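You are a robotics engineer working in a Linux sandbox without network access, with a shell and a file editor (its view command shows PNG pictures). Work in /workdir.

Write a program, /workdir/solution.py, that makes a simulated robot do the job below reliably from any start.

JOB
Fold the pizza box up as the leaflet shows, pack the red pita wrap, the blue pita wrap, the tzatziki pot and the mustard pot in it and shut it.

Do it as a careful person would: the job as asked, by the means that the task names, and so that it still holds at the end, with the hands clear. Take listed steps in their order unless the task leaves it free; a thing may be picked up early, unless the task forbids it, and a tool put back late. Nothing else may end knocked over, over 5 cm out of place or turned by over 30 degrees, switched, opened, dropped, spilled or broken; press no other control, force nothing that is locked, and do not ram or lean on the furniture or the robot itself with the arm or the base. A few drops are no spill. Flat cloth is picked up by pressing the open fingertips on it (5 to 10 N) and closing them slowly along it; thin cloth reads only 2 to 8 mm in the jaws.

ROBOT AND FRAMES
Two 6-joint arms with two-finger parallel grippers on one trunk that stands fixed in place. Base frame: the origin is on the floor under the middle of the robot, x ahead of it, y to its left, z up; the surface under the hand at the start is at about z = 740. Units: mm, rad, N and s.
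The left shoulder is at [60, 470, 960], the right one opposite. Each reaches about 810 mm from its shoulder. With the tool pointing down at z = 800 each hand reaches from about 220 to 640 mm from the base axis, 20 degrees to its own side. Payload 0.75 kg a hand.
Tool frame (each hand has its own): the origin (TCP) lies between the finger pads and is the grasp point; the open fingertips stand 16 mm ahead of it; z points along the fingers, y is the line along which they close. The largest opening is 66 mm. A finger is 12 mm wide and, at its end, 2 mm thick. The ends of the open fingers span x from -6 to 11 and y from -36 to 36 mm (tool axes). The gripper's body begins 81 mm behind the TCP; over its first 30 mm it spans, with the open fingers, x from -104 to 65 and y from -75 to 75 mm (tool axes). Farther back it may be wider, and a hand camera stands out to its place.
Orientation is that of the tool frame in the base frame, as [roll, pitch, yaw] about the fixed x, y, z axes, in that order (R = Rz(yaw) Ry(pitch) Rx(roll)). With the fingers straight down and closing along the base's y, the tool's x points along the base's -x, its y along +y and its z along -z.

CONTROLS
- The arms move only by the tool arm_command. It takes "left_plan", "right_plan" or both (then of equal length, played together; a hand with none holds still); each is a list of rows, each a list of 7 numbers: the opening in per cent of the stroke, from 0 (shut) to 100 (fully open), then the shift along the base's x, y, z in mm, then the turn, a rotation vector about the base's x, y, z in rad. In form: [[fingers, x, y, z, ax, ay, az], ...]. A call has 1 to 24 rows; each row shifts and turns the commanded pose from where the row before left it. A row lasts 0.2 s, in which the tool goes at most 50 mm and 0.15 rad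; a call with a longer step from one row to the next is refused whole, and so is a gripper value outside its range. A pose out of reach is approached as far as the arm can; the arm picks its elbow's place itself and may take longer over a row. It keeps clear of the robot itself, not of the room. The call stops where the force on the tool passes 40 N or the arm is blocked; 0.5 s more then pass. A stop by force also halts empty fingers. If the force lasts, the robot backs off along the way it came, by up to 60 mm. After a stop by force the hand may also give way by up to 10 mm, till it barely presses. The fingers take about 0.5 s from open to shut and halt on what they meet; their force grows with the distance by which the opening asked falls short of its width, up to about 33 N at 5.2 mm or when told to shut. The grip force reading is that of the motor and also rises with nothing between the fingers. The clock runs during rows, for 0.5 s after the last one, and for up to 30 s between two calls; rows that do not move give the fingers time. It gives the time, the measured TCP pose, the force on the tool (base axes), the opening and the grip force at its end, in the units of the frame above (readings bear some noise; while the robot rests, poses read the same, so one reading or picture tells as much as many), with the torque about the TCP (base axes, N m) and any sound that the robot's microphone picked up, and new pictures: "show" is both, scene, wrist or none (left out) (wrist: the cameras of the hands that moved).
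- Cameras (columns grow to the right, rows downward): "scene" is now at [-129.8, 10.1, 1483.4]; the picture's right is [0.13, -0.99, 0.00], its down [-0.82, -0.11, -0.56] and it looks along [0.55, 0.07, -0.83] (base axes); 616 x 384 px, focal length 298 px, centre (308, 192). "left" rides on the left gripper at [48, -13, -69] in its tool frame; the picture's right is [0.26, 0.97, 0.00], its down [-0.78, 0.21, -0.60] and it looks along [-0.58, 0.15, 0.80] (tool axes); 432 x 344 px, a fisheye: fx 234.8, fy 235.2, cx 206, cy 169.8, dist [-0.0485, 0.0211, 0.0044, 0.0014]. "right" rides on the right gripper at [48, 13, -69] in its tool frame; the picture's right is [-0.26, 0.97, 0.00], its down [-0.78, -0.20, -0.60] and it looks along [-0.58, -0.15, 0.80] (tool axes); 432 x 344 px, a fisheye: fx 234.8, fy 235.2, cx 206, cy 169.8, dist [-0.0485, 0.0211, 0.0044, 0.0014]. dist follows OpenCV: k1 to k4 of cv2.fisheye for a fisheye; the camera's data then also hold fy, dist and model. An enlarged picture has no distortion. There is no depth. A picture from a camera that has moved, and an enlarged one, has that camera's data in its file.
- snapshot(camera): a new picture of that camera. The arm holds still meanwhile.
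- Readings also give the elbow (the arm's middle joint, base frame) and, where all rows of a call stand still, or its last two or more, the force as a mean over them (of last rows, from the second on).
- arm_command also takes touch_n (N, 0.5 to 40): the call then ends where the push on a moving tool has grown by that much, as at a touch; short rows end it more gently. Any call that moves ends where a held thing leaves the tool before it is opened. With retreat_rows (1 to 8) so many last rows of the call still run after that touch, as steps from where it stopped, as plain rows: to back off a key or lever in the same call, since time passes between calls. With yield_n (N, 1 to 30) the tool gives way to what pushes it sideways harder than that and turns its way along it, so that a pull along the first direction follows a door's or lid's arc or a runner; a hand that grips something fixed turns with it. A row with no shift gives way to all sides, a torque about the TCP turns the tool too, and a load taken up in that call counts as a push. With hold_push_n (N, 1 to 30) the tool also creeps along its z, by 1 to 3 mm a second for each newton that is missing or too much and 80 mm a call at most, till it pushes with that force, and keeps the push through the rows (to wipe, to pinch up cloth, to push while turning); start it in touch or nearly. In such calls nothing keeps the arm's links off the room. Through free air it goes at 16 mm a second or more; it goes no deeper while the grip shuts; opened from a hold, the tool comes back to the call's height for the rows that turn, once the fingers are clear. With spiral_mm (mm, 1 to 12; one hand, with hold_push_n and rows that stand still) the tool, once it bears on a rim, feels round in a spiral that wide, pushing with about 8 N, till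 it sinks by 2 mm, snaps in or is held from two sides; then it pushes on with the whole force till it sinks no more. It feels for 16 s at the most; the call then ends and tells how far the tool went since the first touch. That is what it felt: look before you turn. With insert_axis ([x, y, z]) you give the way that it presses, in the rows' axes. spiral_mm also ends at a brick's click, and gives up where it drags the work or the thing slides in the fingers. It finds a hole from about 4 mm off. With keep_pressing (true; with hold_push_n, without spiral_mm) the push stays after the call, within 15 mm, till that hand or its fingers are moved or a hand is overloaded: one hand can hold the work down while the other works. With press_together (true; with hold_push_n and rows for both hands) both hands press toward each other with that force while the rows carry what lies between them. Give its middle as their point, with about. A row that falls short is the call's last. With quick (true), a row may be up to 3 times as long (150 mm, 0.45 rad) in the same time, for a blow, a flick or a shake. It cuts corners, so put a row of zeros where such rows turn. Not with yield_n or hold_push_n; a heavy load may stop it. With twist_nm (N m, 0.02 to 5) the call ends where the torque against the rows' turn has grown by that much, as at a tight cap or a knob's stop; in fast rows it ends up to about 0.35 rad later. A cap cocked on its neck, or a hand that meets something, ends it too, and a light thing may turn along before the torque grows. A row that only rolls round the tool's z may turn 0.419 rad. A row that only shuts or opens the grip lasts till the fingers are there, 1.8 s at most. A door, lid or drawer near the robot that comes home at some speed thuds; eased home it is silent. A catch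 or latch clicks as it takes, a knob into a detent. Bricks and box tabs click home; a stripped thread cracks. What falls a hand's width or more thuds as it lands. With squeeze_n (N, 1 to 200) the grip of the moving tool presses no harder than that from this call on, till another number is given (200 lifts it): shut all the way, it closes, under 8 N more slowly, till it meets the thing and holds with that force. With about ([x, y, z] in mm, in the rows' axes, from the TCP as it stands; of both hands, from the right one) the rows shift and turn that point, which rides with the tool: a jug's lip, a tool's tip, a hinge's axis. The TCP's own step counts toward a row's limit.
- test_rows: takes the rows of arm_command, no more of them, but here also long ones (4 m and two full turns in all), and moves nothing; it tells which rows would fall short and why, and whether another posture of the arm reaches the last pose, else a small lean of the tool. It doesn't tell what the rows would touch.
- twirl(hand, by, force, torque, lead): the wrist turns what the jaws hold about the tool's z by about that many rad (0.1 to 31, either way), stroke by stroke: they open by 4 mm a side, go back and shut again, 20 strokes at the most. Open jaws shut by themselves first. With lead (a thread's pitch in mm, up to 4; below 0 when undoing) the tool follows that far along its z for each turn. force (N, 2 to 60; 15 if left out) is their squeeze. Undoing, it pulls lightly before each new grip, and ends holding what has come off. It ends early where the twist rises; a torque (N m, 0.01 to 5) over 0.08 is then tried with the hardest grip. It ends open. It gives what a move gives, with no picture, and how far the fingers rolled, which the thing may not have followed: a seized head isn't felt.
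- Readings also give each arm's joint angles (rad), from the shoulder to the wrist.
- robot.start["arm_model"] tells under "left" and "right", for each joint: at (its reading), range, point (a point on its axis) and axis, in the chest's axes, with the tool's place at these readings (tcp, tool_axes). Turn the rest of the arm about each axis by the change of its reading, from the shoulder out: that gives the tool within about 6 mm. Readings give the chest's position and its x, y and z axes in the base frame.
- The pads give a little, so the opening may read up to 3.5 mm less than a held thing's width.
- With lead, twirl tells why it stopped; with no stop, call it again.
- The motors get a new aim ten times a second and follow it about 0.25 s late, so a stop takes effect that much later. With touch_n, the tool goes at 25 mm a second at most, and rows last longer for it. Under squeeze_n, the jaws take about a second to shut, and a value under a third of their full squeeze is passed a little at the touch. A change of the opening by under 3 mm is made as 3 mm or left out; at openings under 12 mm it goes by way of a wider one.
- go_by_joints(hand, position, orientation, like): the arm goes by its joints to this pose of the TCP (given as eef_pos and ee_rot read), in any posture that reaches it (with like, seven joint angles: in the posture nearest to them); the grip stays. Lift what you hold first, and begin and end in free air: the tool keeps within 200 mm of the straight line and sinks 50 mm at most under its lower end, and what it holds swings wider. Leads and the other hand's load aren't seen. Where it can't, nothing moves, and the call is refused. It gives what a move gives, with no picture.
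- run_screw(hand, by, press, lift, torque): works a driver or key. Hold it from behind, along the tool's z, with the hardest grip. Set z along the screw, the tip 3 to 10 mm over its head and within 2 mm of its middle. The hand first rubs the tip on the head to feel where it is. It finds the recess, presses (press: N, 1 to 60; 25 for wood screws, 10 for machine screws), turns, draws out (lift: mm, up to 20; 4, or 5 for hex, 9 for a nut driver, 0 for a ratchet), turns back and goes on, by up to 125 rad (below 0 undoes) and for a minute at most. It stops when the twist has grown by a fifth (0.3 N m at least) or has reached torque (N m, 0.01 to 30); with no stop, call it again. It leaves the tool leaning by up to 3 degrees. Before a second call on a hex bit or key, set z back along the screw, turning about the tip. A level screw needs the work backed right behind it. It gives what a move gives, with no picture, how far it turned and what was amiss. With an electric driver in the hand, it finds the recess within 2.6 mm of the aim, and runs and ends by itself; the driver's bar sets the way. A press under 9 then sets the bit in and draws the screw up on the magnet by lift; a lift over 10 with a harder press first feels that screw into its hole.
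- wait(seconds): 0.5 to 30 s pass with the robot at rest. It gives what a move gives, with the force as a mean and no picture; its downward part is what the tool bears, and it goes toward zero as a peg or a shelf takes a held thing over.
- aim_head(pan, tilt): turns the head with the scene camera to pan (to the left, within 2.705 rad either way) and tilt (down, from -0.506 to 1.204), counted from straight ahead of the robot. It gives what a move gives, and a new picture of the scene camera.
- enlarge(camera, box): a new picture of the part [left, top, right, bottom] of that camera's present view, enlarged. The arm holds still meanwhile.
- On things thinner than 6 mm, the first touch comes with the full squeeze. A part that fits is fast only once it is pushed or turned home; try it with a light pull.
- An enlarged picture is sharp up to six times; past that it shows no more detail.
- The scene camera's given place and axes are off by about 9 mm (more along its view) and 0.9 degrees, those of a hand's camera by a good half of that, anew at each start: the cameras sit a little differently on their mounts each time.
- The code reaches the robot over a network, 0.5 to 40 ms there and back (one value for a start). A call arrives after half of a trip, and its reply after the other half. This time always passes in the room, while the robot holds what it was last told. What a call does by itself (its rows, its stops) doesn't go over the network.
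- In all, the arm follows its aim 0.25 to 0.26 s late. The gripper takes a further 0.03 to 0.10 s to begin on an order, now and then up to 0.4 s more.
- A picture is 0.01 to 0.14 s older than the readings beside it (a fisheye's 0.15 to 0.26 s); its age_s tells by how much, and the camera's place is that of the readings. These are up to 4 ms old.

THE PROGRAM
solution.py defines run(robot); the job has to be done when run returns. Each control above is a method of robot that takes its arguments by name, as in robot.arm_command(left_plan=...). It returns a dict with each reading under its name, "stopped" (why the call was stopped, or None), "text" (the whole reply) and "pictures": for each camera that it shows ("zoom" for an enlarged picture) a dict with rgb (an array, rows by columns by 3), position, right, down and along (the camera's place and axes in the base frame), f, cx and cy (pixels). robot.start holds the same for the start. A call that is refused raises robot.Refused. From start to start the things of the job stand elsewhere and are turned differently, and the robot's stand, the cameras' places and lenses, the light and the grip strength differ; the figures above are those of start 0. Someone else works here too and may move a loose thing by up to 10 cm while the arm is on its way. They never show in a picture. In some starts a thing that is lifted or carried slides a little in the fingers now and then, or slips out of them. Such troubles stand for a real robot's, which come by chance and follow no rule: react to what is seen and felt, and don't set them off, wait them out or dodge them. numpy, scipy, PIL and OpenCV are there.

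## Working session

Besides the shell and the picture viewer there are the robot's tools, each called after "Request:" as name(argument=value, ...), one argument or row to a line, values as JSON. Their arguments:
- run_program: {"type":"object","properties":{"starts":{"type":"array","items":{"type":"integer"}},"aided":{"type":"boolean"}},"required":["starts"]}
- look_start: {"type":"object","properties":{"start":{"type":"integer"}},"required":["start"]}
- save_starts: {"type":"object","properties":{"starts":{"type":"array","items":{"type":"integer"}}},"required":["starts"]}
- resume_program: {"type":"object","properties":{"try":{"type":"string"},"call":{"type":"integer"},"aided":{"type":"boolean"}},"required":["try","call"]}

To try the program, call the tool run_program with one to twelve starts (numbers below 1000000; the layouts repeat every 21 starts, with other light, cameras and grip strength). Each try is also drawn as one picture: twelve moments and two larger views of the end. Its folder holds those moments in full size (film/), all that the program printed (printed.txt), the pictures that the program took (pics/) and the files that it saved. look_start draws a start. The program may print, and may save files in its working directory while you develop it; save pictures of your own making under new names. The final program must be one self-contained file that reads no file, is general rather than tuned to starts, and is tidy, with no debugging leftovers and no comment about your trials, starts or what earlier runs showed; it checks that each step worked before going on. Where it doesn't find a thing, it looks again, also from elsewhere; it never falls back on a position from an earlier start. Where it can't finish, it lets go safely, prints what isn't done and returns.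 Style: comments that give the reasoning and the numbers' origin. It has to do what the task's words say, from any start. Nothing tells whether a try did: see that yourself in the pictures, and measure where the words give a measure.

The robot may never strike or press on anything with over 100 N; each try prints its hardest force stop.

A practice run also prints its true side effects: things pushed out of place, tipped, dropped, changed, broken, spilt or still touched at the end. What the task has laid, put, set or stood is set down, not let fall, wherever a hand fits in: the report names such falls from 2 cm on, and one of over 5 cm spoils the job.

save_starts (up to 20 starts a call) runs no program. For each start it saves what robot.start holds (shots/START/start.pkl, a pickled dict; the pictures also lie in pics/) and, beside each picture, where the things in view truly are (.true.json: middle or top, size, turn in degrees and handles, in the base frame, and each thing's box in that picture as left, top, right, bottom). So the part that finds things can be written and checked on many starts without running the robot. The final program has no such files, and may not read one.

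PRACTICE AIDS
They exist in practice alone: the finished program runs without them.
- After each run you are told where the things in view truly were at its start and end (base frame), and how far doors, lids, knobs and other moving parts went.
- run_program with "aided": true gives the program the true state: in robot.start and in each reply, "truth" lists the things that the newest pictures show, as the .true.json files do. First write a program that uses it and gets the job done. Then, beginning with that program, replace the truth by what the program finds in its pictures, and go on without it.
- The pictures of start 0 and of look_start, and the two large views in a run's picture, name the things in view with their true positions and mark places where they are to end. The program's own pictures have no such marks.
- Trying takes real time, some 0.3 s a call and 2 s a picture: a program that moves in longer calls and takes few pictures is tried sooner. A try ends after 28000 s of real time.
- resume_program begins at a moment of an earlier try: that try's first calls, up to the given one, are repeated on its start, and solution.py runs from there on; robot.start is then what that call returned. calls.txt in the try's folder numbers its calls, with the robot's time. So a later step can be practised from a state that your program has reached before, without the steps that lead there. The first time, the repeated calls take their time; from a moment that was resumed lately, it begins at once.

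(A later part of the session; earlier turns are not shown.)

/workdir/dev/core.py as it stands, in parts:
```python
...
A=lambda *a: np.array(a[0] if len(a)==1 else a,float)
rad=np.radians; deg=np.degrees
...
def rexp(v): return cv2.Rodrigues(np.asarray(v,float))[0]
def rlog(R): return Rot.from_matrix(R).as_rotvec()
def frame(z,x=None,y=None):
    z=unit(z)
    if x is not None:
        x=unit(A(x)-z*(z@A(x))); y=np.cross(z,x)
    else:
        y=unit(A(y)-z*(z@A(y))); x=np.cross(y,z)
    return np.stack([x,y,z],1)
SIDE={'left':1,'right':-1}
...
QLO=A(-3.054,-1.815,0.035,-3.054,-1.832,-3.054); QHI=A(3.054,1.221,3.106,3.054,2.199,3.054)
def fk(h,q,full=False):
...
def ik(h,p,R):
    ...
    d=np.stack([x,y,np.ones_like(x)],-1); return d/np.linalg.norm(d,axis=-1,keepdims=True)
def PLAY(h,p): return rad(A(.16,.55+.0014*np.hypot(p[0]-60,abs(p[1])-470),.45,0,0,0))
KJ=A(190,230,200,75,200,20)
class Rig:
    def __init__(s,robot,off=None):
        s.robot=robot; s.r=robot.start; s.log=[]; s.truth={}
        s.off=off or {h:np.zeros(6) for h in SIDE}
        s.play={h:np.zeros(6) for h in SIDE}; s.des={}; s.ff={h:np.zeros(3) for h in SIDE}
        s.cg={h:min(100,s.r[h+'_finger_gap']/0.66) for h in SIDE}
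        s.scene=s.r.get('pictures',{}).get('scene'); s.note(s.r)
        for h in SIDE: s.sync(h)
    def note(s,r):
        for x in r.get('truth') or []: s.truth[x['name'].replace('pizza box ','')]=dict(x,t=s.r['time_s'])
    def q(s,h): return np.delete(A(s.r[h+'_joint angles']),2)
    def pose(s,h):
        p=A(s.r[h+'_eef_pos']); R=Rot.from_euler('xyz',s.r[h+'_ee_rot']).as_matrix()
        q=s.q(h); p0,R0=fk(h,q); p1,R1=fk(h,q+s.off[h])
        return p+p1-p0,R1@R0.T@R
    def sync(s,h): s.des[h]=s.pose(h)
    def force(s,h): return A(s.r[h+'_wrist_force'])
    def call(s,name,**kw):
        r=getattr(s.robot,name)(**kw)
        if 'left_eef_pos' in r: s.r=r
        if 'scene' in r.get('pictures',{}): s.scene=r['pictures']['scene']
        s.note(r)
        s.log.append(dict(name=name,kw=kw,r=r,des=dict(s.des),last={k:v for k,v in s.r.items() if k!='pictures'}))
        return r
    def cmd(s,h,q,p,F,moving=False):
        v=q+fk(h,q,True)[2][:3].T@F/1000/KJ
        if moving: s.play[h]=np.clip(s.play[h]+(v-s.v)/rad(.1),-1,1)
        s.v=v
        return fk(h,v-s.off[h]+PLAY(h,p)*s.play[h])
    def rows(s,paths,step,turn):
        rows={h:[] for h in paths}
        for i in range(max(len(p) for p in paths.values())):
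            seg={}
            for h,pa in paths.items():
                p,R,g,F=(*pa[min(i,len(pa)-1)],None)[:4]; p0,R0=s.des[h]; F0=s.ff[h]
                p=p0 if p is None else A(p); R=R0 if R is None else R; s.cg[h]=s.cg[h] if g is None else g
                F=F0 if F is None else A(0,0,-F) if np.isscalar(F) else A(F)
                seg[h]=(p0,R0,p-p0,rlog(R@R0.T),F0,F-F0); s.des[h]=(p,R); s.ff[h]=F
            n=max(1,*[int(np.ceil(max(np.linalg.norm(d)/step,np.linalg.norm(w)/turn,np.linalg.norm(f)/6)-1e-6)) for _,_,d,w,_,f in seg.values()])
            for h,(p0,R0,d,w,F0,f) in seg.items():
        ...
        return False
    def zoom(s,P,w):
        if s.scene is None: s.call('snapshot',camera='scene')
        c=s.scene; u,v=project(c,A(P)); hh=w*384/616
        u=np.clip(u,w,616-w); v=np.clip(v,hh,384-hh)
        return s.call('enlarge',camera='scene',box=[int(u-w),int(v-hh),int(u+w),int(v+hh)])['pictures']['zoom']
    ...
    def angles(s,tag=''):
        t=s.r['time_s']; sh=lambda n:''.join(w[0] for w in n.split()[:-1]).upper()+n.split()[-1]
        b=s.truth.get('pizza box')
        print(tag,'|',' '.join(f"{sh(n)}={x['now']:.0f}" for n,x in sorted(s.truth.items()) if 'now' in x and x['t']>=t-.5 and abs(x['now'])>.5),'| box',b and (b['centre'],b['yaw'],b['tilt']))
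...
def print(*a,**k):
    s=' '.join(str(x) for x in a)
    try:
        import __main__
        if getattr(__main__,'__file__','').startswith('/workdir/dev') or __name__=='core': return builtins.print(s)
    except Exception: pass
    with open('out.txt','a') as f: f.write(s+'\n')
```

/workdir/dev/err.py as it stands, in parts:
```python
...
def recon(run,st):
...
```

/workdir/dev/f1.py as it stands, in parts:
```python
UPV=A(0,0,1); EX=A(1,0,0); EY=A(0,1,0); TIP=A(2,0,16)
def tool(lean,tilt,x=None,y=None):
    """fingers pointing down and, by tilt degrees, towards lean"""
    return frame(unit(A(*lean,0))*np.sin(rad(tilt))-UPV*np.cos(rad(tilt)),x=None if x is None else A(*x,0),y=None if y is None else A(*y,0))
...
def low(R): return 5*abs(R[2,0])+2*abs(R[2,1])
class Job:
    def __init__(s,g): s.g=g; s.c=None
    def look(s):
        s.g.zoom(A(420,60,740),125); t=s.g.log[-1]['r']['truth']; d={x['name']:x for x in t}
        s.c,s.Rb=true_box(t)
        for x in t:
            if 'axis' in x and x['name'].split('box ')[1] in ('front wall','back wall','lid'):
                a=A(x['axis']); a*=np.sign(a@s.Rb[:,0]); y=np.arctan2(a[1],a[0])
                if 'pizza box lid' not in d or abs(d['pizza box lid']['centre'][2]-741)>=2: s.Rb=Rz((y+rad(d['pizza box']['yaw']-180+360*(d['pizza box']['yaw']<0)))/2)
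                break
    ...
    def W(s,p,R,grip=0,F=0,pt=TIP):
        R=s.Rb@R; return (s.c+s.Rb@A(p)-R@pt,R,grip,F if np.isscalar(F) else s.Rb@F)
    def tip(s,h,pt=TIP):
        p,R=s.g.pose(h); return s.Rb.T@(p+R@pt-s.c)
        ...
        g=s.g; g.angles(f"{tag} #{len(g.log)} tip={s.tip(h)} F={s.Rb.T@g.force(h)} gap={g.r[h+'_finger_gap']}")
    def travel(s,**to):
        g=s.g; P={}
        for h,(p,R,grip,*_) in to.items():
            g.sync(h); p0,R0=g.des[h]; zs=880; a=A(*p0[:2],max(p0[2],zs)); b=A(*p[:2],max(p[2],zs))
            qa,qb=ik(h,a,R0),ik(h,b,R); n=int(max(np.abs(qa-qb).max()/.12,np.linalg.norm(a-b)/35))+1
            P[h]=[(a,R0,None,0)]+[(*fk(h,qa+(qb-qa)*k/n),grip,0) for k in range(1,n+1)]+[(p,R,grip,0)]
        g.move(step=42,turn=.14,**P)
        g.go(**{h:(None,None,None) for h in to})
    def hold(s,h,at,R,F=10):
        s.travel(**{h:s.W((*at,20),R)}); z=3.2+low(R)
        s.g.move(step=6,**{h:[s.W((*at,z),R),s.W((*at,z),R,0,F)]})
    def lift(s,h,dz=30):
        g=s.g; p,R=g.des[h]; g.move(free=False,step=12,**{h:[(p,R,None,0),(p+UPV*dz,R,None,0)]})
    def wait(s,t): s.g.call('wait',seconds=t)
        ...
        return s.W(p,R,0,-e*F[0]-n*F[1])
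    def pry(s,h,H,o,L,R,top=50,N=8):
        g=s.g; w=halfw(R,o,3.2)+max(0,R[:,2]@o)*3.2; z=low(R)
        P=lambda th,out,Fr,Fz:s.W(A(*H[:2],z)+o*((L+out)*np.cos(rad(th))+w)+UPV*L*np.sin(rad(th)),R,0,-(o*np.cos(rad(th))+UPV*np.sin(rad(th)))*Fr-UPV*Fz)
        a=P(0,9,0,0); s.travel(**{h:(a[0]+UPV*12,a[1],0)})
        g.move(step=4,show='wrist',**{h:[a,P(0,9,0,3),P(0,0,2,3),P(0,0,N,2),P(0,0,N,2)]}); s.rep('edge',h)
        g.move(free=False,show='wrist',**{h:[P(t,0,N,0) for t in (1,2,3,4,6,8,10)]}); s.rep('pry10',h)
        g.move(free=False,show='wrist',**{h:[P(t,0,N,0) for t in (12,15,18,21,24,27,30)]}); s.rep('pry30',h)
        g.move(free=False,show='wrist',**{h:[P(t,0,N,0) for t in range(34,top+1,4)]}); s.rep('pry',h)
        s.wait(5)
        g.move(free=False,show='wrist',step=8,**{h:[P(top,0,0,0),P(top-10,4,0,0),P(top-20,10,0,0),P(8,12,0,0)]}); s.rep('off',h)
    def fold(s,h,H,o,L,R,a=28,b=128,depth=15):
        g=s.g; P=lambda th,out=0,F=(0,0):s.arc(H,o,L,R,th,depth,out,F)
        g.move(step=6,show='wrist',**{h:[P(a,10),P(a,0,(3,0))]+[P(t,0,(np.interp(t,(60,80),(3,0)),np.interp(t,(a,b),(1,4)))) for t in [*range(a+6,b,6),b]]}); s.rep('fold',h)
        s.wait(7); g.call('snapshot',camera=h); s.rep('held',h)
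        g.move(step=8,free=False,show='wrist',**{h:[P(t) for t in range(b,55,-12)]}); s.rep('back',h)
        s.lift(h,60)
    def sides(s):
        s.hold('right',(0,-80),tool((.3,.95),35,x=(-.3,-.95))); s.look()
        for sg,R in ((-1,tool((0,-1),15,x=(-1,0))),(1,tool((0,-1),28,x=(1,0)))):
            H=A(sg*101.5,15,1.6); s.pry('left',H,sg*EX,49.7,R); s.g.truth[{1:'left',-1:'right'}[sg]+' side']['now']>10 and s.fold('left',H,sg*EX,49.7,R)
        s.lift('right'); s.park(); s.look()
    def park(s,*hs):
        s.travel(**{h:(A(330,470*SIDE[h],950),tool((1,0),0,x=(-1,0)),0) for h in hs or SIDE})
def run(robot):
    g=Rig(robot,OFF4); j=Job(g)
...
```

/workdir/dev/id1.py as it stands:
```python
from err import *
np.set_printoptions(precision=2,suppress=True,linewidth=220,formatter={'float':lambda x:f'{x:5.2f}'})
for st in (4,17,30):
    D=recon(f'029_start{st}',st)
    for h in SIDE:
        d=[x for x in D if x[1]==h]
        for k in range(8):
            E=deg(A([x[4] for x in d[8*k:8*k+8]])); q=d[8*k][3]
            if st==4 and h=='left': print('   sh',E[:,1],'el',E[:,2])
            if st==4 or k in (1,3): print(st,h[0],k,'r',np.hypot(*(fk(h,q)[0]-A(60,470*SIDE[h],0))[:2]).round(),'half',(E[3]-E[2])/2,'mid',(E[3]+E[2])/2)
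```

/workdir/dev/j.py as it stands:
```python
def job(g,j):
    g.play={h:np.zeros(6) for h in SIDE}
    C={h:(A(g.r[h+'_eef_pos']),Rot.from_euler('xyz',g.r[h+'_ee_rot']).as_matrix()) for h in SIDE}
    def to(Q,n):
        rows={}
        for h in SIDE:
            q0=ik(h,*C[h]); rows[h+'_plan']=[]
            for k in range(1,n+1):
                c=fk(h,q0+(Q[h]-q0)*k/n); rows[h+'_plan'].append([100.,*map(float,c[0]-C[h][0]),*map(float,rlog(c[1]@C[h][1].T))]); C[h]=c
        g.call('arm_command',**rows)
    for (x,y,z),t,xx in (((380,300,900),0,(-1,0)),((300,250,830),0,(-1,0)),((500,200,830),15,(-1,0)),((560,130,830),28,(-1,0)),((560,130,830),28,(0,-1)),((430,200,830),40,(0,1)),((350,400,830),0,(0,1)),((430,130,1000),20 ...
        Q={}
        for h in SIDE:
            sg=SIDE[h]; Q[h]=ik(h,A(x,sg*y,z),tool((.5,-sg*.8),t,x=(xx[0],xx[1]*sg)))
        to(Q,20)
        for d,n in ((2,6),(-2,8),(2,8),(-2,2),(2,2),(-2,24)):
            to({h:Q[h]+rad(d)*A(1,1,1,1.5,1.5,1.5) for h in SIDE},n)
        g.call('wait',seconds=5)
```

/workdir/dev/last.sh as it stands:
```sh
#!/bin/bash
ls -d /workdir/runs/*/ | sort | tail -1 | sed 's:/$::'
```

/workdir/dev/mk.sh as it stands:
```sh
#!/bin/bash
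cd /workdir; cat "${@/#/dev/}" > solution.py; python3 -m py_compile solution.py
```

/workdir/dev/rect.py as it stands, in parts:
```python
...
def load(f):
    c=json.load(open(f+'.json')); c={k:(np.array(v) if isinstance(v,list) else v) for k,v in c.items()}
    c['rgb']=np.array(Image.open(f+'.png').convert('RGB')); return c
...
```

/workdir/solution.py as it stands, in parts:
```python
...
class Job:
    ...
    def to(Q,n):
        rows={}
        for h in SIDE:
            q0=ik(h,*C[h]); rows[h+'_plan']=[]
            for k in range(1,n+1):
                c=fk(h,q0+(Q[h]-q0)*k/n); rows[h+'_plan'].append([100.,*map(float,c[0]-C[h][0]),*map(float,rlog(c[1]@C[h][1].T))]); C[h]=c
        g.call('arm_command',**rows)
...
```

```bash
cd /workdir; sed -i 's/def to(Q,n):/def to(Q,n,):/; s/((2,6),(-2,8),(2,8),(-2,2),(2,2),(-2,24))/((2,6),(-2,8),(2,8),(-2,3),(2,3),(-2,24))/' dev/j.py; cd dev; sed -i 's/q=np.delete(A(e\[.last.\]\[h+._joint angles.\]),2); qc/q=ik(h,A(e["last"][h+"_eef_pos"]),Rot.from_euler("xyz",e["last"][h+"_ee_rot"]).as_matrix()); qc/' err.py; sed -i 's/for k in range(8):/for k in range(4):/; s/if st==4 or k in (1,3)/if 1/; s/if st==4 and h==.left.:/if 0:/' id1.py; python3 id1.py; python3 -c "
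import pickle
for s in (0,4,17,30):
    S=pickle.load(open(f'../shots/{s}/start.pkl','rb')); print([S[k] for k in ('left_eef_pos','left_ee_rot','right_eef_pos','right_ee_rot')])"
```

```text
4 l 0 r 362.0 half [ 0.13  1.16  0.33  0.30  0.31  0.06] mid [ 0.05  0.04 -0.46 -0.09 -0.02  0.06]
4 l 1 r 326.0 half [ 0.09  1.04  0.41  0.39  0.27 -0.12] mid [-0.02  0.46 -0.80  0.15  0.18 -0.12]
4 l 2 r 511.0 half [ 0.15  1.34  0.30  0.33  0.40  0.11] mid [ 0.13 -0.61 -0.79 -0.44  0.30  0.32]
4 l 3 r 599.0 half [ 0.15  1.53  0.13  0.17  0.47  0.28] mid [ 0.11 -0.74 -1.14 -0.59  0.69  0.49]
4 r 0 r 362.0 half [ 0.06  1.15  0.33  0.58  0.36 -0.25] mid [ 0.40  0.84 -0.34 -0.88 -0.50  0.82]
4 r 1 r 326.0 half [ 0.17  1.17  0.30  0.26  0.29  0.06] mid [ 0.06  1.55 -0.90 -0.31 -0.36  0.23]
4 r 2 r 511.0 half [ 0.21  1.36  0.26  0.16  0.26  0.11] mid [ 0.23  0.19 -1.09 -1.00  0.28  0.70]
4 r 3 r 598.0 half [ 0.07  1.57 -0.30  0.20  0.68  0.01] mid [ 0.18 -0.07 -1.32 -1.13  0.38  0.90]
17 l 0 r 363.0 half [ 0.18  1.15  0.22  0.18  0.35  0.10] mid [ 0.14  0.24 -0.36 -0.29  0.00  0.41]
17 l 1 r 326.0 half [ 0.18  1.08  0.33  0.22  0.26  0.23] mid [-0.13  0.61 -0.65  0.25 -0.16 -0.27]
17 l 2 r 511.0 half [ 0.18  1.40  0.18  0.33  0.48  0.13] mid [ 0.06 -0.33 -1.01 -0.17  0.61 -0.00]
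17 l 3 r 600.0 half [ 0.12  1.33  0.37  0.25  0.22 -0.00] mid [ 0.04 -0.47 -1.45 -0.50  1.01  0.26]
17 r 0 r 361.0 half [ 0.01  1.00  0.31  0.58  0.15 -0.12] mid [ 0.23  0.52 -0.32 -0.56 -0.31  0.49]
17 r 1 r 326.0 half [ 0.05  0.91  0.44  0.43  0.07 -0.25] mid [ 0.11  0.99 -0.84 -0.45 -0.06  0.55]
17 r 2 r 511.0 half [ 0.09  1.23  0.25  0.36  0.35 -0.02] mid [ 0.26 -0.14 -0.92 -0.95  0.31  0.91]
17 r 3 r 600.0 half [ 0.12  1.31  0.20  0.34  0.25  0.15] mid [ 0.12 -0.39 -1.26 -0.95  0.69  0.88]
30 l 0 r 361.0 half [-0.00  1.22  0.27  0.39  0.33 -0.19] mid [ 0.07  0.22 -0.32 -0.37 -0.19  0.27]
30 l 1 r 326.0 half [ 0.07  1.15  0.43  0.21 -0.01 -0.13] mid [-0.01  0.64 -0.75 -0.00 -0.14 -0.01]
30 l 2 r 512.0 half [ 0.09  1.40  0.35  0.18  0.38  0.20] mid [ 0.15 -0.22 -1.12 -0.52  0.54  0.49]
30 l 3 r 600.0 half [ 0.20  1.31  0.39  0.25  0.05  0.28] mid [ 0.14 -0.51 -1.33 -0.66  0.79  0.69]
30 r 0 r 359.0 half [ 0.16  1.07  0.24  0.29  0.40  0.20] mid [ 0.36  0.56 -0.56 -0.64 -0.32  0.72]
30 r 1 r 325.0 half [ 0.08  1.10  0.16  0.47  0.39 -0.14] mid [ 0.27  1.12 -1.06 -0.49 -0.20  0.47]
30 r 2 r 510.0 half [ 0.00  1.27  0.29  0.57  0.38 -0.32] mid [ 0.43 -0.13 -1.23 -1.26  0.40  1.26]
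30 r 3 r 597.0 half [ 0.17  1.27  0.15  0.14  0.55  0.24] mid [ 0.27 -0.15 -1.69 -1.22  0.65  1.01]
[[465.3, 303.0, 966.6], [3.136, -0.012, -3.141], [351.7, -36.8, 980.9], [-3.131, -0.007, -3.142]]
[[339.5, 244.3, 1059.1], [3.136, -0.008, 3.141], [349.9, -53.3, 985.8], [-3.129, -0.007, -3.14]]
[[357.1, 217.5, 1021.0], [3.135, -0.011, -3.141], [338.1, -104.1, 973.0], [-3.13, -0.009, 3.142]]
[[368.6, 197.6, 1021.7], [3.136, -0.007, 3.14], [272.3, -99.8, 1073.6], [-3.131, -0.005, -3.14]]
```

```bash
cd /workdir; dev/mk.sh core.py f1.py j.py
```

```text
(no output)
```

Request:
run_program(
  starts=[4],
  aided=true,
)

```text
start 4: the program crashed; ended at 120 s after 41 calls; force stops 0; side effects: none; picture: runs/030_start4/film.png
truly, at the start (base frame, mm): pizza box middle [421.0, 130.0, 741.0], turned 180.0 degrees; red pita wrap middle [511.0, 491.0, 757.0], turned 43.0 degrees; pizza box inside top [421.0, 128.0, 743.0], turned 180.0 degrees; blue pita wrap middle [507.0, -371.0, 757.0], turned -161.0 degrees; tzatziki pot middle [343.0, 400.0, 756.0], turned -138.0 degrees; mustard pot middle [379.0, -352.0, 756.0], turned -132.0 degrees; pizza box right back ear middle [294.0, 0.0, 741.0], turned to 0.0 degrees (shut 90.0, open 0.0); pizza box back wall middle [420.0, -2.0, 741.0], turned to -0.0 degrees (shut 90.0, open 0.0); pizza box right lid wing middle [303.0, -130.0, 741.0], turned to 0.0 degrees (shut 90.0, open 0.0); pizza box lid middle [419.0, -128.0, 741.0], turned to 0.0 degrees (shut 90.0, open 0.0); pizza box right side middle [295.0, 130.0, 741.0], turned to 0.0 degrees (shut 90.0, open 0.0); pizza box left back ear middle [546.0, -2.0, 741.0], turned to 0.0 degrees (shut 90.0, open 0.0); pizza box left lid wing middle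 [536.0, -132.0, 741.0], turned to 0.0 degrees (shut 90.0, open 0.0); pizza box right front ear middle [296.0, 263.0, 741.0], turned to -0.0 degrees (shut 90.0, open 0.0); pizza box lid flap middle [418.0, -249.0, 741.0], turned to 0.0 degrees (shut 90.0, open 0.0); pizza box front wall middle [422.0, 261.0, 741.0], turned to -0.0 degrees (shut 90.0, open 0.0)
truly, at the end (base frame, mm): pizza box middle [421.0, 130.0, 741.0], turned 180.0 degrees; red pita wrap middle [511.0, 491.0, 757.0], turned 43.0 degrees; pizza box inside top [421.0, 128.0, 743.0], turned 180.0 degrees; blue pita wrap middle [507.0, -371.0, 757.0], turned -161.0 degrees; tzatziki pot middle [343.0, 400.0, 756.0], turned -138.0 degrees; mustard pot middle [379.0, -352.0, 756.0], turned -132.0 degrees; pizza box left side middle [547.0, 129.0, 741.0], turned to 0.0 degrees (shut 90.0, open 0.0); pizza box left lid wing middle [536.0, -132.0, 741.0], turned to 0.0 degrees (shut 90.0, open 0.0); pizza box left front ear middle [548.0, 261.0, 741.0], turned to -0.0 degrees (shut 90.0, open 0.0); leaflet middle [750.0, -215.0, 873.0], turned -81.0 degrees; pizza box left back ear middle [546.0, -2.0, 741.0], turned to 0.0 degrees (shut 90.0, open 0.0); pizza box lid middle [419.0, -128.0, 741.0], turned to 0.0 degrees (shut 90.0, open 0.0); pizza box front wall middle [422.0, 261.0, 741.0], turned to -0.0 degrees (shut 90.0, open 0.0); pizza box lid flap middle [418.0, -249.0, 741.0], turned to 0.0 degrees (shut 90.0, open 0.0); pizza box wall top middle [422.0, 289.0, 741.0], turned to 0.0 degrees (shut 90.0, open 0.0); pizza box back wall middle [420.0, -2.0, 741.0], turned to -0.0 degrees (shut 90.0, open 0.0)
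truly, parts that move: pizza box right back ear turns from 90 (shut) to 0 (open) degrees: 0 at the start, 0 to 0 on the way, 0 at the end; pizza box back wall turns from 90 (shut) to 0 (open) degrees: -0 at the start, -0 to -0 on the way, -0 at the end; pizza box right lid wing turns from 90 (shut) to 0 (open) degrees: 0 at the start, 0 to 0 on the way, 0 at the end; pizza box lid turns from 90 (shut) to 0 (open) degrees: 0 at the start, 0 to 0 on the way, 0 at the end; pizza box right side turns from 90 (shut) to 0 (open) degrees: 0 at the start, 0 to 0 on the way, 0 at the end; pizza box left back ear turns from 90 (shut) to 0 (open) degrees: 0 at the start, 0 to 0 on the way, 0 at the end; pizza box left lid wing turns from 90 (shut) to 0 (open) degrees: 0 at the start, 0 to 0 on the way, 0 at the end; pizza box right front ear turns from 90 (shut) to 0 (open) degrees: -0 at the start, -0 to -0 on the way, -0 at the end
Traceback (most recent call last):
  File "solution.py", line 242, in run
    try: job(g,j)
         ~~~^^^^^
  File "solution.py", line 258, in job
    to(Q,20)
    ~~^^^^^^
  File "solution.py", line 253, in to
    g.call('arm_command',**rows)
    ~~~~~~^^^^^^^^^^^^^^^^^^^^^^
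  File "solution.py", line 80, in call
    r=getattr(s.robot,name)(**kw)
Refused: row 1 steps farther than a row can; nothing moved
```

```bash
cd /workdir/dev; cat > id2.py <<'EOF'
from err import *
from scipy.optimize import least_squares
np.set_printoptions(precision=3,suppress=True,linewidth=220)
sets=[]
for run,st in (('030_start4',4),('029_start17',17),('029_start30',30)):
    D=recon(run,st)
    for h in SIDE:
        d=[x for x in D if x[1]==h]; rows=[]
        for k in range(len(d)//8+1):
            for i,sg in ((2,-1),(3,1)):
                if 8*k+i<len(d): x=d[8*k+i]; rows.append((x[3],fk(h,x[3]+x[4]),sg))
        sets.append((h,rows,st))
def lever(h,q):
    p,R,J,(p0,p1,p2)=fk(h,q,True); ax=J[3:].T; pt=[p0,p0,p1,p2,p2,p2]
    L=lambda P,n:A([np.cross(P-o,[0,0,-1])@a*(j<n) for j,(a,o) in enumerate(zip(ax,pt))])/1000
    return L(p1,2),L(p2,3),L(p-R[:,2]*110,6),L(p-R[:,2]*110-R[:,0]*100,6)-L(p-R[:,2]*110,6)
def res(x,show=False):
    out=[]
    for i,(h,rows,st) in enumerate(sets):
        o=x[20+6*i:26+6*i]
        for q,(p,R),sg in rows:
            e=deg(ik(h,p+o[:3],R@rexp(rad(o[3:])))-q); a,b,c,d=lever(h,q)
            sag=A(0,x[0]*a[1]+x[1]*b[1]+x[2]*c[1],x[3]*b[2]+x[4]*c[2],x[5]*c[3]+x[6]*d[3],x[7]*c[4]+x[8]*d[4],x[9]*d[5])
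            half=A(x[10],x[11]+x[12]*c[1]+x[13]*a[1],x[14]+x[15]*abs(c[2]),x[16],x[17],x[18])
            out.append((e-sag-half*sg)*A(1,1,1,.5,.7,.4))
    return np.r_[np.ravel(out),x*.003]
f=least_squares(res,np.zeros(20+6*len(sets))); x=f.x
print('sag',x[:10]); print('half',x[10:19]); print(x[20:].reshape(-1,6)); print(res(x)[:-len(x)].reshape(-1,6).std(0))
EOF
python3 id2.py
```

```text
sag [-2.413 -5.971  3.092 -7.396  7.241 -0.693  2.623 -8.933  0.416 -2.155]
half [ 0.159  0.601  0.878  0.808  0.514 -0.176  0.135  0.198  0.223]
[[-1.108  0.558  6.397  0.678 -0.659 -0.143]
 [-0.798 -0.887 12.359 -1.199 -0.848  0.049]
 [-1.116  0.495  8.045  0.701 -0.874 -0.06 ]
 [-1.159 -0.369  9.592 -1.067 -0.71  -0.007]
 [-1.375  0.515  8.141  0.792 -0.741  0.002]
 [-2.151 -1.738  9.196 -1.07  -0.509  0.12 ]]
[0.082 0.097 0.146 0.084 0.124 0.083]
```

```bash
cd /workdir/dev; cat >> id2.py <<'EOF'
np.set_printoptions(precision=1)
for h,rows,st in sets[:4]:
    for k in range(0,len(rows)-1,2):
        o=[]
        for q,(p,R),sg in rows[k:k+2]:
            p1,R1=fk(h,q); o.append(np.r_[p1-p,deg(R1.T@rlog(R1@R.T))])
        print(st,h[0],p1,'mid',(o[0]+o[1])/2,'half',(o[1]-o[0])/2)
EOF
python3 id2.py | tail -18
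```

```text
4 l [350.2 294.3 886.2] mid [-1.8  1.3 -3.   0.1  0.4  0.1] half [ 4.7 -0.4  9.   0.6 -1.7  0.2]
4 l [268.3 256.7 819.4] mid [-2.3  2.4 -1.2 -0.1  0.1  0.2] half [ 5.  -2.9  7.4  1.  -1.4  0.1]
4 l [465.1 191.9 807.1] mid [-3.6  1.9 -9.7 -0.2  0.8 -0.2] half [ 6.1 -0.9 14.5  0.7 -1.8  0.3]
4 l [523.4 120.  799.9] mid [ -4.1   2.9 -14.5  -0.6   1.1  -0.4] half [ 5.5 -0.8 17.7  0.8 -1.7  0.4]
4 l [523.4 120.2 798.5] mid [ -4.2   2.8 -15.1  -1.1  -1.7  -0.4] half [ 5.7 -0.5 16.9  2.   0.7  0.4]
4 r [ 349.7 -293.6  892.3] mid [-2.7 -0.7  3.  -0.7  0.5  0.1] half [ 5.   0.6  9.1 -0.4 -1.7  0. ]
4 r [ 266.9 -256.6  825.1] mid [-2.9 -2.2  4.7 -0.6 -0.1 -0.2] half [ 4.2  2.8  7.1 -1.  -1.3 -0. ]
4 r [ 465.  -191.9  812.2] mid [-3.9 -1.9 -4.1 -0.4  0.9  0.3] half [ 6.4  0.9 14.  -0.7 -1.8 -0.4]
4 r [ 523.9 -120.2  805.2] mid [-3.  -2.6 -7.7 -0.3  0.8  0.4] half [ 4.9  0.3 16.2 -0.9 -1.8 -0.5]
4 r [ 523.6 -119.9  805. ] mid [-3.8 -2.5 -8.8  0.8 -1.7  0.4] half [ 5.4  0.5 17.1 -1.8  0.7 -0.5]
17 l [350.1 293.7 887.7] mid [-1.3  0.6 -0.8  0.3  0.3  0.2] half [ 4.1 -0.3  8.4  0.7 -1.6  0. ]
17 l [268.1 256.7 821. ] mid [-2.8  2.1  0.3 -0.1  0.1  0.1] half [ 5.3 -2.5  7.5  1.  -1.4  0.2]
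17 l [465.3 192.7 807.8] mid [-3.5  2.1 -8.6 -0.2  0.7 -0.3] half [ 6.2 -0.3 14.1  0.7 -2.   0.3]
17 l [523.5 119.6 800.5] mid [ -4.1   2.5 -12.9  -0.3   0.7  -0.5] half [ 5.6 -0.8 16.7  0.8 -1.7  0.4]
17 r [ 349.3 -294.   889.1] mid [-2.  -0.7  1.1 -0.5  0.4 -0. ] half [ 3.9  0.2  7.8 -0.3 -1.5 -0.2]
17 r [ 267.4 -256.4  821.9] mid [-3.1 -2.   1.8 -0.4  0.2 -0.1] half [ 5.   2.8  6.9 -0.7 -1.2 -0. ]
17 r [ 464.7 -191.8  809. ] mid [-3.4 -1.8 -6.2 -0.3  0.9  0.1] half [ 5.5  0.9 12.9 -0.6 -1.7 -0.3]
17 r [ 523.1 -119.6  801.3] mid [ -3.9  -1.9 -11.    0.    0.9   0.3] half [ 5.   0.2 15.6 -0.7 -1.6 -0.6]
```

```bash
cd /workdir/dev; sed -e 's/sag=A(0,.*/sag=A(0,x[0]*c[1]+x[1],x[2]*c[2],x[3]*c[3],x[4]*c[4],0)/; s/half=A(x\[10\].*/half=A(x[10],x[11]+x[12]*c[1],x[14],x[16],x[17],x[18])/; /^np.set_printoptions(precision=1)/,$d' id2.py > id3.py; python3 id3.py;  sed -i 's/+x\[1\],/,/' id3.py; python3 id3.py
```

```text
sag [-3.528  0.308 -1.108 -1.103 -2.699  0.     0.    -0.    -0.    -0.   ]
half [ 0.151  0.419  1.48  -0.     0.386  0.     0.148  0.262  0.214]
[[ 0.18  -0.12   5.513  0.636 -0.68  -0.104]
 [ 0.514 -0.191 11.582 -1.163 -0.872  0.01 ]
 [ 0.17  -0.047  7.062  0.628 -0.881 -0.009]
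 [ 0.14   0.183  8.647 -0.998 -0.72  -0.057]
 [-0.092 -0.024  7.147  0.719 -0.747  0.054]
 [-0.853 -1.193  8.233 -1.    -0.518  0.07 ]]
[0.083 0.102 0.154 0.088 0.124 0.084]
sag [-3.105  0.    -0.801 -1.948 -4.517 -0.    -0.    -0.    -0.    -0.   ]
half [ 0.154  0.42   1.475 -0.     0.397  0.     0.139  0.247  0.223]
[[-0.045  0.046  5.928  0.658 -0.703 -0.108]
 [ 0.282 -0.363 11.988 -1.185 -0.896  0.014]
 [ 0.061  0.054  7.64   0.666 -0.941 -0.017]
 [ 0.027  0.08   9.221 -1.036 -0.779 -0.049]
 [-0.202  0.077  7.725  0.757 -0.806  0.045]
 [-0.968 -1.295  8.808 -1.038 -0.577  0.078]]
[0.083 0.109 0.157 0.086 0.124 0.083]
```

```bash
cd /workdir; python3 - <<'EOF'
s=open('dev/core.py').read()
a=s.index("def PLAY(h,p)"); b=s.index("    def zoom(s,P,w):")
s=s[:a]+'''KJ=A(190,230,200,75,200,20)
SAG=rad(A(0,3.1,.8,1.9,4.5,0))
class Rig:
    def __init__(s,robot,off=None):
        s.robot=robot; s.r=robot.start; s.log=[]; s.truth={}
        s.off=off or {h:np.zeros(6) for h in SIDE}
        s.play={}; s.des={}; s.ff={}; s.C={}
        s.cg={h:min(100,s.r[h+'_finger_gap']/0.66) for h in SIDE}
        s.scene=s.r.get('pictures',{}).get('scene'); s.note(s.r)
        for h in SIDE: s.reset(h); s.C[h]=s.cmd(h,ik(h,*s.des[h]),np.zeros(3))
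    def note(s,r):
        for x in r.get('truth') or []: s.truth[x['name'].replace('pizza box ','')]=dict(x,t=s.r['time_s'])
    def raw(s,h): return A(s.r[h+'_eef_pos']),Rot.from_euler('xyz',s.r[h+'_ee_rot']).as_matrix()
    def pose(s,h): return fk(h,ik(h,*s.raw(h))+s.off[h])
    def reset(s,h): s.des[h]=s.pose(h); s.C[h]=s.raw(h); s.play[h]=np.zeros(6); s.ff[h]=np.zeros(3)
    def trim(s,*hs):
        for h in hs:
            (p,R),(pd,Rd),(pc,Rc)=s.pose(h),s.des[h],s.C[h]; s.C[h]=(pc+p-pd,R@Rd.T@Rc)
    def force(s,h): return A(s.r[h+'_wrist_force'])
    def call(s,name,**kw):
        r=getattr(s.robot,name)(**kw)
        if 'left_eef_pos' in r: s.r=r
        if 'scene' in r.get('pictures',{}): s.scene=r['pictures']['scene']
        s.note(r)
        s.log.append(dict(name=name,kw=kw,r=r,des=dict(s.des),last={k:v for k,v in s.r.items() if k!='pictures'}))
        return r
    def cmd(s,h,q,F,moving=False):
        p,R,J,_=fk(h,q,True); v=q+J[:3].T@F/1000/KJ
        if moving: s.play[h]=np.clip(s.play[h]+(v-s.v)/rad(.1),-1,1)
        s.v=v; lever=-(J[2]-110*np.cross(J[3:].T,R[:,2])[:,2])/1000
        return fk(h,v-s.off[h]-SAG*lever+rad(A(.15,.42+1.475*lever[1],.35,.2,.28,.1))*s.play[h])
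    def rows(s,paths,step,turn):
        rows={h:[] for h in paths}
        for i in range(max(len(p) for p in paths.values())):
            seg={}
            for h,pa in paths.items():
                p,R,g,F=(*pa[min(i,len(pa)-1)],None)[:4]; p0,R0=s.des[h]; F0=s.ff[h]
                p=p0 if p is None else A(p); R=R0 if R is None else R; s.cg[h]=s.cg[h] if g is None else g
                F=F0 if F is None else A(0,0,-F) if np.isscalar(F) else A(F)
                seg[h]=(p0,R0,p-p0,rlog(R@R0.T),F0,F-F0); s.des[h]=(p,R); s.ff[h]=F
            n=max(1,*[int(np.ceil(max(np.linalg.norm(d)/step,np.linalg.norm(w)/turn,np.linalg.norm(f)/6)-1e-6)) for _,_,d,w,_,f in seg.values()])
            for h,(p0,R0,d,w,F0,f) in seg.items():
                q=ik(h,p0,R0); s.cmd(h,q,F0); c=s.C[h]
                for k in range(1,n+1):
                    q1=ik(h,p0+d*k/n,rexp(w*k/n)@R0)
                    if q1 is None or (q1<QLO).any() or (q1>QHI).any() or np.abs(q1-q).max()>1.2: raise ValueError(f'{h} unreachable {p0+d*k/n} {None if q1 is None else deg(q1)}')
                    c1=s.cmd(h,q1,F0+f*k/n,True); q=q1
                    rows[h].append([float(s.cg[h]),*map(float,c1[0]-c[0]),*map(float,rlog(c1[1]@c[1].T))]); c=c1
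                s.C[h]=c
        return rows
    def move(s,step=25,turn=0.1,**kw):
        paths={h:kw.pop(h) for h in SIDE if h in kw}; kw.pop('free',0)
        paths={h:(list(p) if isinstance(p,list) else [p]) for h,p in paths.items()}
        rows=s.rows(paths,step,turn)
        parts=np.max([np.ceil(np.maximum(np.linalg.norm(A(r)[:,1:4],axis=1)/49,np.linalg.norm(A(r)[:,4:],axis=1)/.148)+1e-9) for r in rows.values()],0).astype(int)
        rows={h:[[x[0],*(v/int(k) for v in x[1:])] for x,k in zip(r,parts) for _ in range(k)] for h,r in rows.items()}
        N=len(next(iter(rows.values()))); show=kw.pop('show',None)
        for a in range(0,N,24):
            k={h+'_plan':rows[h][a:a+24] for h in rows}
            if show and a+24>=N: k['show']=show
            r=s.call('arm_command',**k,**kw)
            if 'out of reach' in r['text'] and not r['stopped']: r['stopped']=[l for l in r['text'].split('\\n') if 'out of reach' in l][0].replace('out of reach, approached as far as the arm can','')
            if r['stopped']:
                print('STOP',r['stopped'][:120])
                for h in paths: s.reset(h)
                break
        return r
'''+s[b:]
open('dev/core.py','w').write(s)
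s=open('dev/f1.py').read()
a=s.index("    def travel(s,**to):"); b=s.index("    def hold(")
s=s[:a]+'''    def travel(s,**to):
        g=s.g; P={}
        for h,(p,R,grip,*_) in to.items():
            p0,R0=g.des[h]; zs=870; a=A(*p0[:2],max(p0[2],zs)); b=A(*p[:2],max(p[2]+30,zs))
            qa,qb=ik(h,a,R0),ik(h,b,R); n=int(max(np.abs(qa-qb).max()/.12,np.linalg.norm(a-b)/35))+1
            P[h]=[(a,R0,None,0)]+[(*fk(h,qa+(qb-qa)*k/n),grip,0) for k in range(1,n+1)]+[(p+UPV*d,R,grip,0) for d in (26,20,15)]
        g.move(step=42,turn=.14,**P); e=[g.pose(h)[0]-g.des[h][0] for h in to]; g.trim(*to)
        g.move(step=4,**{h:to[h][:3] for h in to}); e2=[g.pose(h)[0]-g.des[h][0] for h in to]; g.trim(*to)
        if VERB: print('   travel',*e,*e2)
'''+s[b:]
s=s.replace("class Job:","VERB=1\nclass Job:").replace("s.W((*at,20),R)","s.W((*at,12),R)")
s=s.replace("    def fold(s,h,","""    def padpry(s,h,H,o,L,tilt0,follow,lean=0,N=8,flip=1,top=48):
        g=s.g; t=np.cross(UPV,o); t*=np.sign(t@-EY) or 1
        def P(th,out,Fr,Fz,gap=60):
            ph=rad(tilt0+follow*th); e=o*np.cos(ph)+UPV*np.sin(ph); z=o*np.sin(ph)-UPV*np.cos(ph)
            R=frame(z*np.cos(rad(lean))+t*np.sin(rad(lean)),y=flip*e); r=o*np.cos(rad(th))+UPV*np.sin(rad(th)); n=o*np.sin(rad(th))-UPV*np.cos(rad(th))
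            return s.W(H+r*(L+out)+n*(1.6-low(R)),R,gap/.66,-r*Fr-UPV*Fz,pt=A(2,flip*gap/2,16))
        pt=lambda:A(2,flip*g.r[h+'_finger_gap']/2,16)
        rep=lambda tag:g.angles(f"{tag} #{len(g.log)} tip={s.tip(h,pt())} F={s.Rb.T@g.force(h)}")
        a=P(0,7,0,0); s.travel(**{h:(a[0]+UPV*8,*a[1:3])})
        g.move(step=3,**{h:[a,P(0,7,0,3)]}); rep('down')
        g.move(step=3,show='wrist',**{h:[P(0,0,2,3),P(0,0,N,3),P(0,0,N,3)]}); rep('edge')
        g.move(show='wrist',**{h:[P(t,0,N,max(0,3-t)) for t in (1,2,3,4,6,8,10)]}); rep('pry10')
        g.move(show='wrist',**{h:[P(t,0,N,0) for t in range(12,top+1,3)]}); rep('pry')
        g.move(show='wrist',step=8,**{h:[P(top,0,0,0),P(top-10,4,0,0),P(top-20,8,0,0),P(top-20,8,0,0)]}); rep('off')
    def fold(s,h,""")
open('dev/f1.py','w').write(s)
EOF
cat > dev/j.py <<'EOF'
def job(g,j):
    j.park(); j.look()
    j.hold('right',(0,-80),tool((.3,.95),35,x=(-.3,-.95))); j.look()
    j.padpry('left',A(-101.5,15,1.6),-EX,49.7,-12,0,flip=-1); j.look()
    j.padpry('left',A(101.5,25,1.6),EX,49.7,-5,0,lean=30,flip=1); j.look()
    j.padpry('left',A(0,159,1.6),EY,52,-20,0,flip=1)
    j.lift('left'); j.lift('right'); j.park()
EOF
dev/mk.sh core.py f1.py j.py
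```

```text
(no output)
```

Request:
resume_program(
  try="027_start4",
  call=4,
  aided=true,
)

```text
start 4: the program ran to its end; ended at 76 s after 37 calls; force stops 0; side effects: none; picture: runs/031_start4/film.png
truly, at the start (base frame, mm): pizza box middle [421.0, 130.0, 741.0], turned 180.0 degrees; red pita wrap middle [511.0, 491.0, 757.0], turned 43.0 degrees; pizza box inside top [421.0, 128.0, 743.0], turned 180.0 degrees; blue pita wrap middle [507.0, -371.0, 757.0], turned -161.0 degrees; tzatziki pot middle [343.0, 400.0, 756.0], turned -138.0 degrees; mustard pot middle [379.0, -352.0, 756.0], turned -132.0 degrees; pizza box right back ear middle [294.0, 0.0, 741.0], turned to 0.0 degrees (shut 90.0, open 0.0); pizza box back wall middle [420.0, -2.0, 741.0], turned to -0.0 degrees (shut 90.0, open 0.0); pizza box right lid wing middle [303.0, -130.0, 741.0], turned to 0.0 degrees (shut 90.0, open 0.0); pizza box lid middle [419.0, -128.0, 741.0], turned to 0.0 degrees (shut 90.0, open 0.0); pizza box right side middle [295.0, 130.0, 741.0], turned to 0.0 degrees (shut 90.0, open 0.0); pizza box left back ear middle [546.0, -2.0, 741.0], turned to 0.0 degrees (shut 90.0, open 0.0); pizza box left lid wing middle [536.0, -132.0, 741.0], turned to 0.0 degrees (shut 90.0, open 0.0); pizza box right front ear middle [296.0, 263.0, 741.0], turned to -0.0 degrees (shut 90.0, open 0.0); pizza box lid flap middle [418.0, -249.0, 741.0], turned to 0.0 degrees (shut 90.0, open 0.0); pizza box front wall middle [422.0, 261.0, 741.0], turned to -0.0 degrees (shut 90.0, open 0.0)
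truly, at the end (base frame, mm): pizza box middle [417.0, 130.0, 741.0], turned -179.0 degrees; red pita wrap middle [511.0, 491.0, 757.0], turned 43.0 degrees; pizza box inside top [417.0, 128.0, 743.0], turned -179.0 degrees; blue pita wrap middle [507.0, -371.0, 757.0], turned -161.0 degrees; tzatziki pot middle [343.0, 400.0, 756.0], turned -138.0 degrees; mustard pot middle [379.0, -352.0, 756.0], turned -132.0 degrees; pizza box inner wall middle [413.0, 317.0, 742.0], turned to 0.1 degrees (shut 90.0, open 0.0); pizza box wall top middle [414.0, 289.0, 742.0], turned to -0.2 degrees (shut 90.0, open 0.0); pizza box right front ear middle [288.0, 260.0, 742.0], turned to -0.0 degrees (shut 90.0, open 0.0); pizza box front wall middle [414.0, 261.0, 742.0], turned to 0.1 degrees (shut 90.0, open 0.0); light bulb middle [200.0, 720.0, 1060.0], turned 90.0 degrees; pizza box lid flap middle [423.0, -249.0, 741.0], turned to 0.0 degrees (shut 90.0, open 0.0); light bulb middle [120.0, 720.0, 1060.0], turned 90.0 degrees; pizza box left front ear middle [540.0, 265.0, 742.0], turned to 0.0 degrees (shut 90.0, open 0.0); pizza box right lid wing middle [305.0, -133.0, 742.0], turned to 0.0 degrees (shut 90.0, open 0.0); pizza box right side middle [290.0, 128.0, 742.0], turned to 0.5 degrees (shut 90.0, open 0.0)
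truly, parts that move: pizza box right back ear turns from 90 (shut) to 0 (open) degrees: 0 at the start, 0 to 0 on the way, 0 at the end; pizza box back wall turns from 90 (shut) to 0 (open) degrees: -0 at the start, -0 to 0.1 on the way, 0 at the end; pizza box right lid wing turns from 90 (shut) to 0 (open) degrees: 0 at the start, 0 to 0 on the way, 0 at the end; pizza box lid turns from 90 (shut) to 0 (open) degrees: 0 at the start, -0.1 to 0 on the way, -0.1 at the end; pizza box right side turns from 90 (shut) to 0 (open) degrees: 0 at the start, 0 to 5.6 on the way, 0.5 at the end; pizza box left back ear turns from 90 (shut) to 0 (open) degrees: 0 at the start, 0 to 0.1 on the way, 0.1 at the end; pizza box left lid wing turns from 90 (shut) to 0 (open) degrees: 0 at the start, 0 to 0 on the way, 0 at the end; pizza box right front ear turns from 90 (shut) to 0 (open) degrees: -0 at the start, -0 to -0 on the way, -0 at the end
```

```bash
cd /workdir; cat $(dev/last.sh)/out.txt
```

```text
   travel [-1.   0.6  2.7] [ 0.1  0.3 -5.2] [-0.7  0.2  0. ] [-0.4  0.1  0. ]
look |  | box ([421.0, 130.0, 741.0], 180.0, 0)
   travel [-0.7 -0.7 -1.5] [0.7 0.3 0.5]
look |  | box ([421.0, 130.0, 741.0], 180.0, 0)
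   travel [ 0.7 -0.2 -0.6] [-0.4  0.   0.2]
down #12 tip=[-160.3   15.1    0.3] F=[-0.7 -1.6 10.9] |  | box ([421.0, 130.0, 741.0], 180.0, 0)
edge #13 tip=[-151.    17.4    0.7] F=[-8.3  3.6 -0.9] |  | box ([422.0, 129.0, 741.0], 179.0, 0)
pry10 #14 tip=[-150.1   17.7    5.2] F=[-5.5 -0.7 -6.9] | Rside=6 | box ([423.0, 129.0, 741.0], 179.0, 0)
pry #15 tip=[-134.5   20.8   33.1] F=[-0.5  0.6 -3.5] |  | box ([423.0, 129.0, 741.0], 179.0, 0)
off #16 tip=[-152.4   15.4   27.8] F=[-0.2  0.1  0.9] |  | box ([423.0, 129.0, 741.0], 179.0, 0)
look |  | box ([423.0, 129.0, 741.0], 179.0, 0)
   travel [-0.7  2.1 -1.3] [2.3 1.6 0.4]
down #20 tip=[159.6  25.6   2.6] F=[ 5.  -0.  11.1] |  | box ([423.0, 128.0, 741.0], 179.0, 0)
edge #21 tip=[152.4  25.    2.6] F=[10.1  1.1 10. ] |  | box ([423.0, 128.0, 741.0], 179.0, 0)
pry10 #22 tip=[145.3  26.1   4.1] F=[15.1 -0.8 -4. ] | Lside=1 | box ([421.0, 129.0, 741.0], 180.0, 0)
pry #23 tip=[122.1  22.7  21.9] F=[ 6.8 -3.  -2.8] |  | box ([416.0, 130.0, 741.0], -179.0, 0)
off #24 tip=[150.9  23.3  29.8] F=[-7.9  4.   1.1] |  | box ([416.0, 130.0, 741.0], -179.0, 0)
look |  | box ([416.0, 130.0, 741.0], -179.0, 0)
   travel [-1.  -2.8  0.9] [-0.9  0.3 -1. ]
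down #29 tip=[ -0.7 218.5  -0.4] F=[1.  0.9 6.2] |  | box ([416.0, 130.0, 741.0], -179.0, 0)
edge #30 tip=[ -1.6 209.8  -0.2] F=[-4.2  6.  -0.3] |  | box ([416.0, 130.0, 741.0], -179.0, 0)
pry10 #31 tip=[ -0.2 209.3   8.1] F=[-0.1  5.  -4.1] | Fwall=3 Iwall=1 Wtop=1 | box ([416.0, 130.0, 741.0], -179.0, 0)
pry #32 tip=[ -5.2 192.2  34.7] F=[-0.7  0.3 -4. ] |  | box ([416.0, 130.0, 741.0], -179.0, 0)
off #33 tip=[  0.6 211.8  30. ] F=[1.9 0.2 2.7] |  | box ([416.0, 130.0, 741.0], -179.0, 0)
   travel [ 0.7  0.  -1.4] [ 0.5 -0.8  0.3] [0.2 0.7 2. ] [-0.  -0.2  0.5]
```

```bash
cd /workdir; python3 - <<'EOF'
s=open('dev/f1.py').read()
a=s.index("    def pry(s,h,"); b=s.index("    def fold(s,h,")
s=s[:a]+'''    def pry(s,h,H,o,L,flip,top=46):
        """H on the hinge line at table height; flip=+1: tool y points outward"""
        g=s.g; G=L-3.7; wide=min(66,L+18); gap=lambda:g.r[h+'_finger_gap']
        def P(phi,gp,d,z=0,F=0,grip=None,Fr=0):
            phi=rad(phi); e=o*np.cos(phi)+UPV*np.sin(phi); R=frame(o*np.sin(phi)-UPV*np.cos(phi),y=flip*e)
            return s.W(H-o*d+UPV*(z+2.4),R,gp/.66 if grip is None else grip,-UPV*F-o*Fr,pt=A(2,-flip*gp/2,16))
        def rep(tag):
            t=s.tip(h,A(2,-flip*gap()/2,16))-H; R=s.Rb.T@g.pose(h)[1]
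            g.angles(f"{tag} #{len(g.log)} d={-t@o:.1f} z={t[2]:.1f} gap={gap()} gf={g.r[h+'_grip_force']} F={s.Rb.T@g.force(h)} roll={deg(np.arcsin(R[:,2]@o)):.1f}")
        d=8; shut=(G-19)/.66
        s.travel(**{h:P(-2.5,wide,d,8)})
        g.move(step=3,**{h:[P(-2.5,wide,d,0,0),P(-2.5,wide,d,0,3)]}); rep('down')
        g.move(step=5,squeeze_n=20,show='wrist',**{h:[P(-2.5,G+(wide-G)*k,d-dd,0,3) for k,dd in ((.8,0),(.6,1),(.4,3),(.2,7))]+[P(-2.5,G,-2,0,4,shut)]*3}); rep('seat')
        g.move(step=3,show='wrist',**{h:[P(f,G,-2,0,10,shut,4) for f in (-2.5,-2,-1.5,-1,-.5,0,.5,1,2,3,4,5)]}); rep('pinch')
        for a,b in ((5,15),(15,top)):
            if gap()<G-6: break
            g.move(turn=.07,show='wrist',**{h:[P(f,G,-2,0,10,shut,4) for f in np.arange(a,b,2.)+2]}); rep(f'roll {b}'); phi=b
        else: s.wait(5)
        ok=gap()>G-6; phi=b if ok else a
        g.move(show='wrist',squeeze_n=200,**{h:[P(phi,gp,-2,0,6) for gp in [*np.arange(gap()+4,64,5),66]]+[P(phi,66,-2,0,0),P(phi,66,2,10,0),P(phi*.6,66,10,40,0)]}); rep('open')
        return ok
'''+s[b:]
a=s.index("    def sides(s):"); b=s.index("    def park(")
s=s[:a]+'''    def sides(s):
        s.hold('right',(0,-80),tool((.3,.95),35,x=(-.3,-.95))); s.look()
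        for sg,R in ((-1,tool((0,-1),15,x=(-1,0))),(1,tool((0,-1),25,x=(1,0)))):
            for k in range(3):
                if s.pry('left',A(sg*101.5,45,0),sg*EX,49.7,-sg): break
            s.look(); s.fold('left',A(sg*101.5,25,1.6),sg*EX,49.7,R)
        s.lift('right'); s.park(); s.look()
'''+s[b:]
s=s.replace("        g.move(step=6,show='wrist',**{h:[P(a,10),","        s.travel(**{h:P(a,12)})\n        g.move(step=6,show='wrist',**{h:[")
s=s.replace("if VERB: print","if VERB and np.abs(e2).max()>2: print")
open('dev/f1.py','w').write(s)
EOF
cat > dev/j.py <<'EOF'
def job(g,j):
    j.park(); j.look(); j.sides()
EOF
dev/mk.sh core.py f1.py j.py
```

```text
(no output)
```

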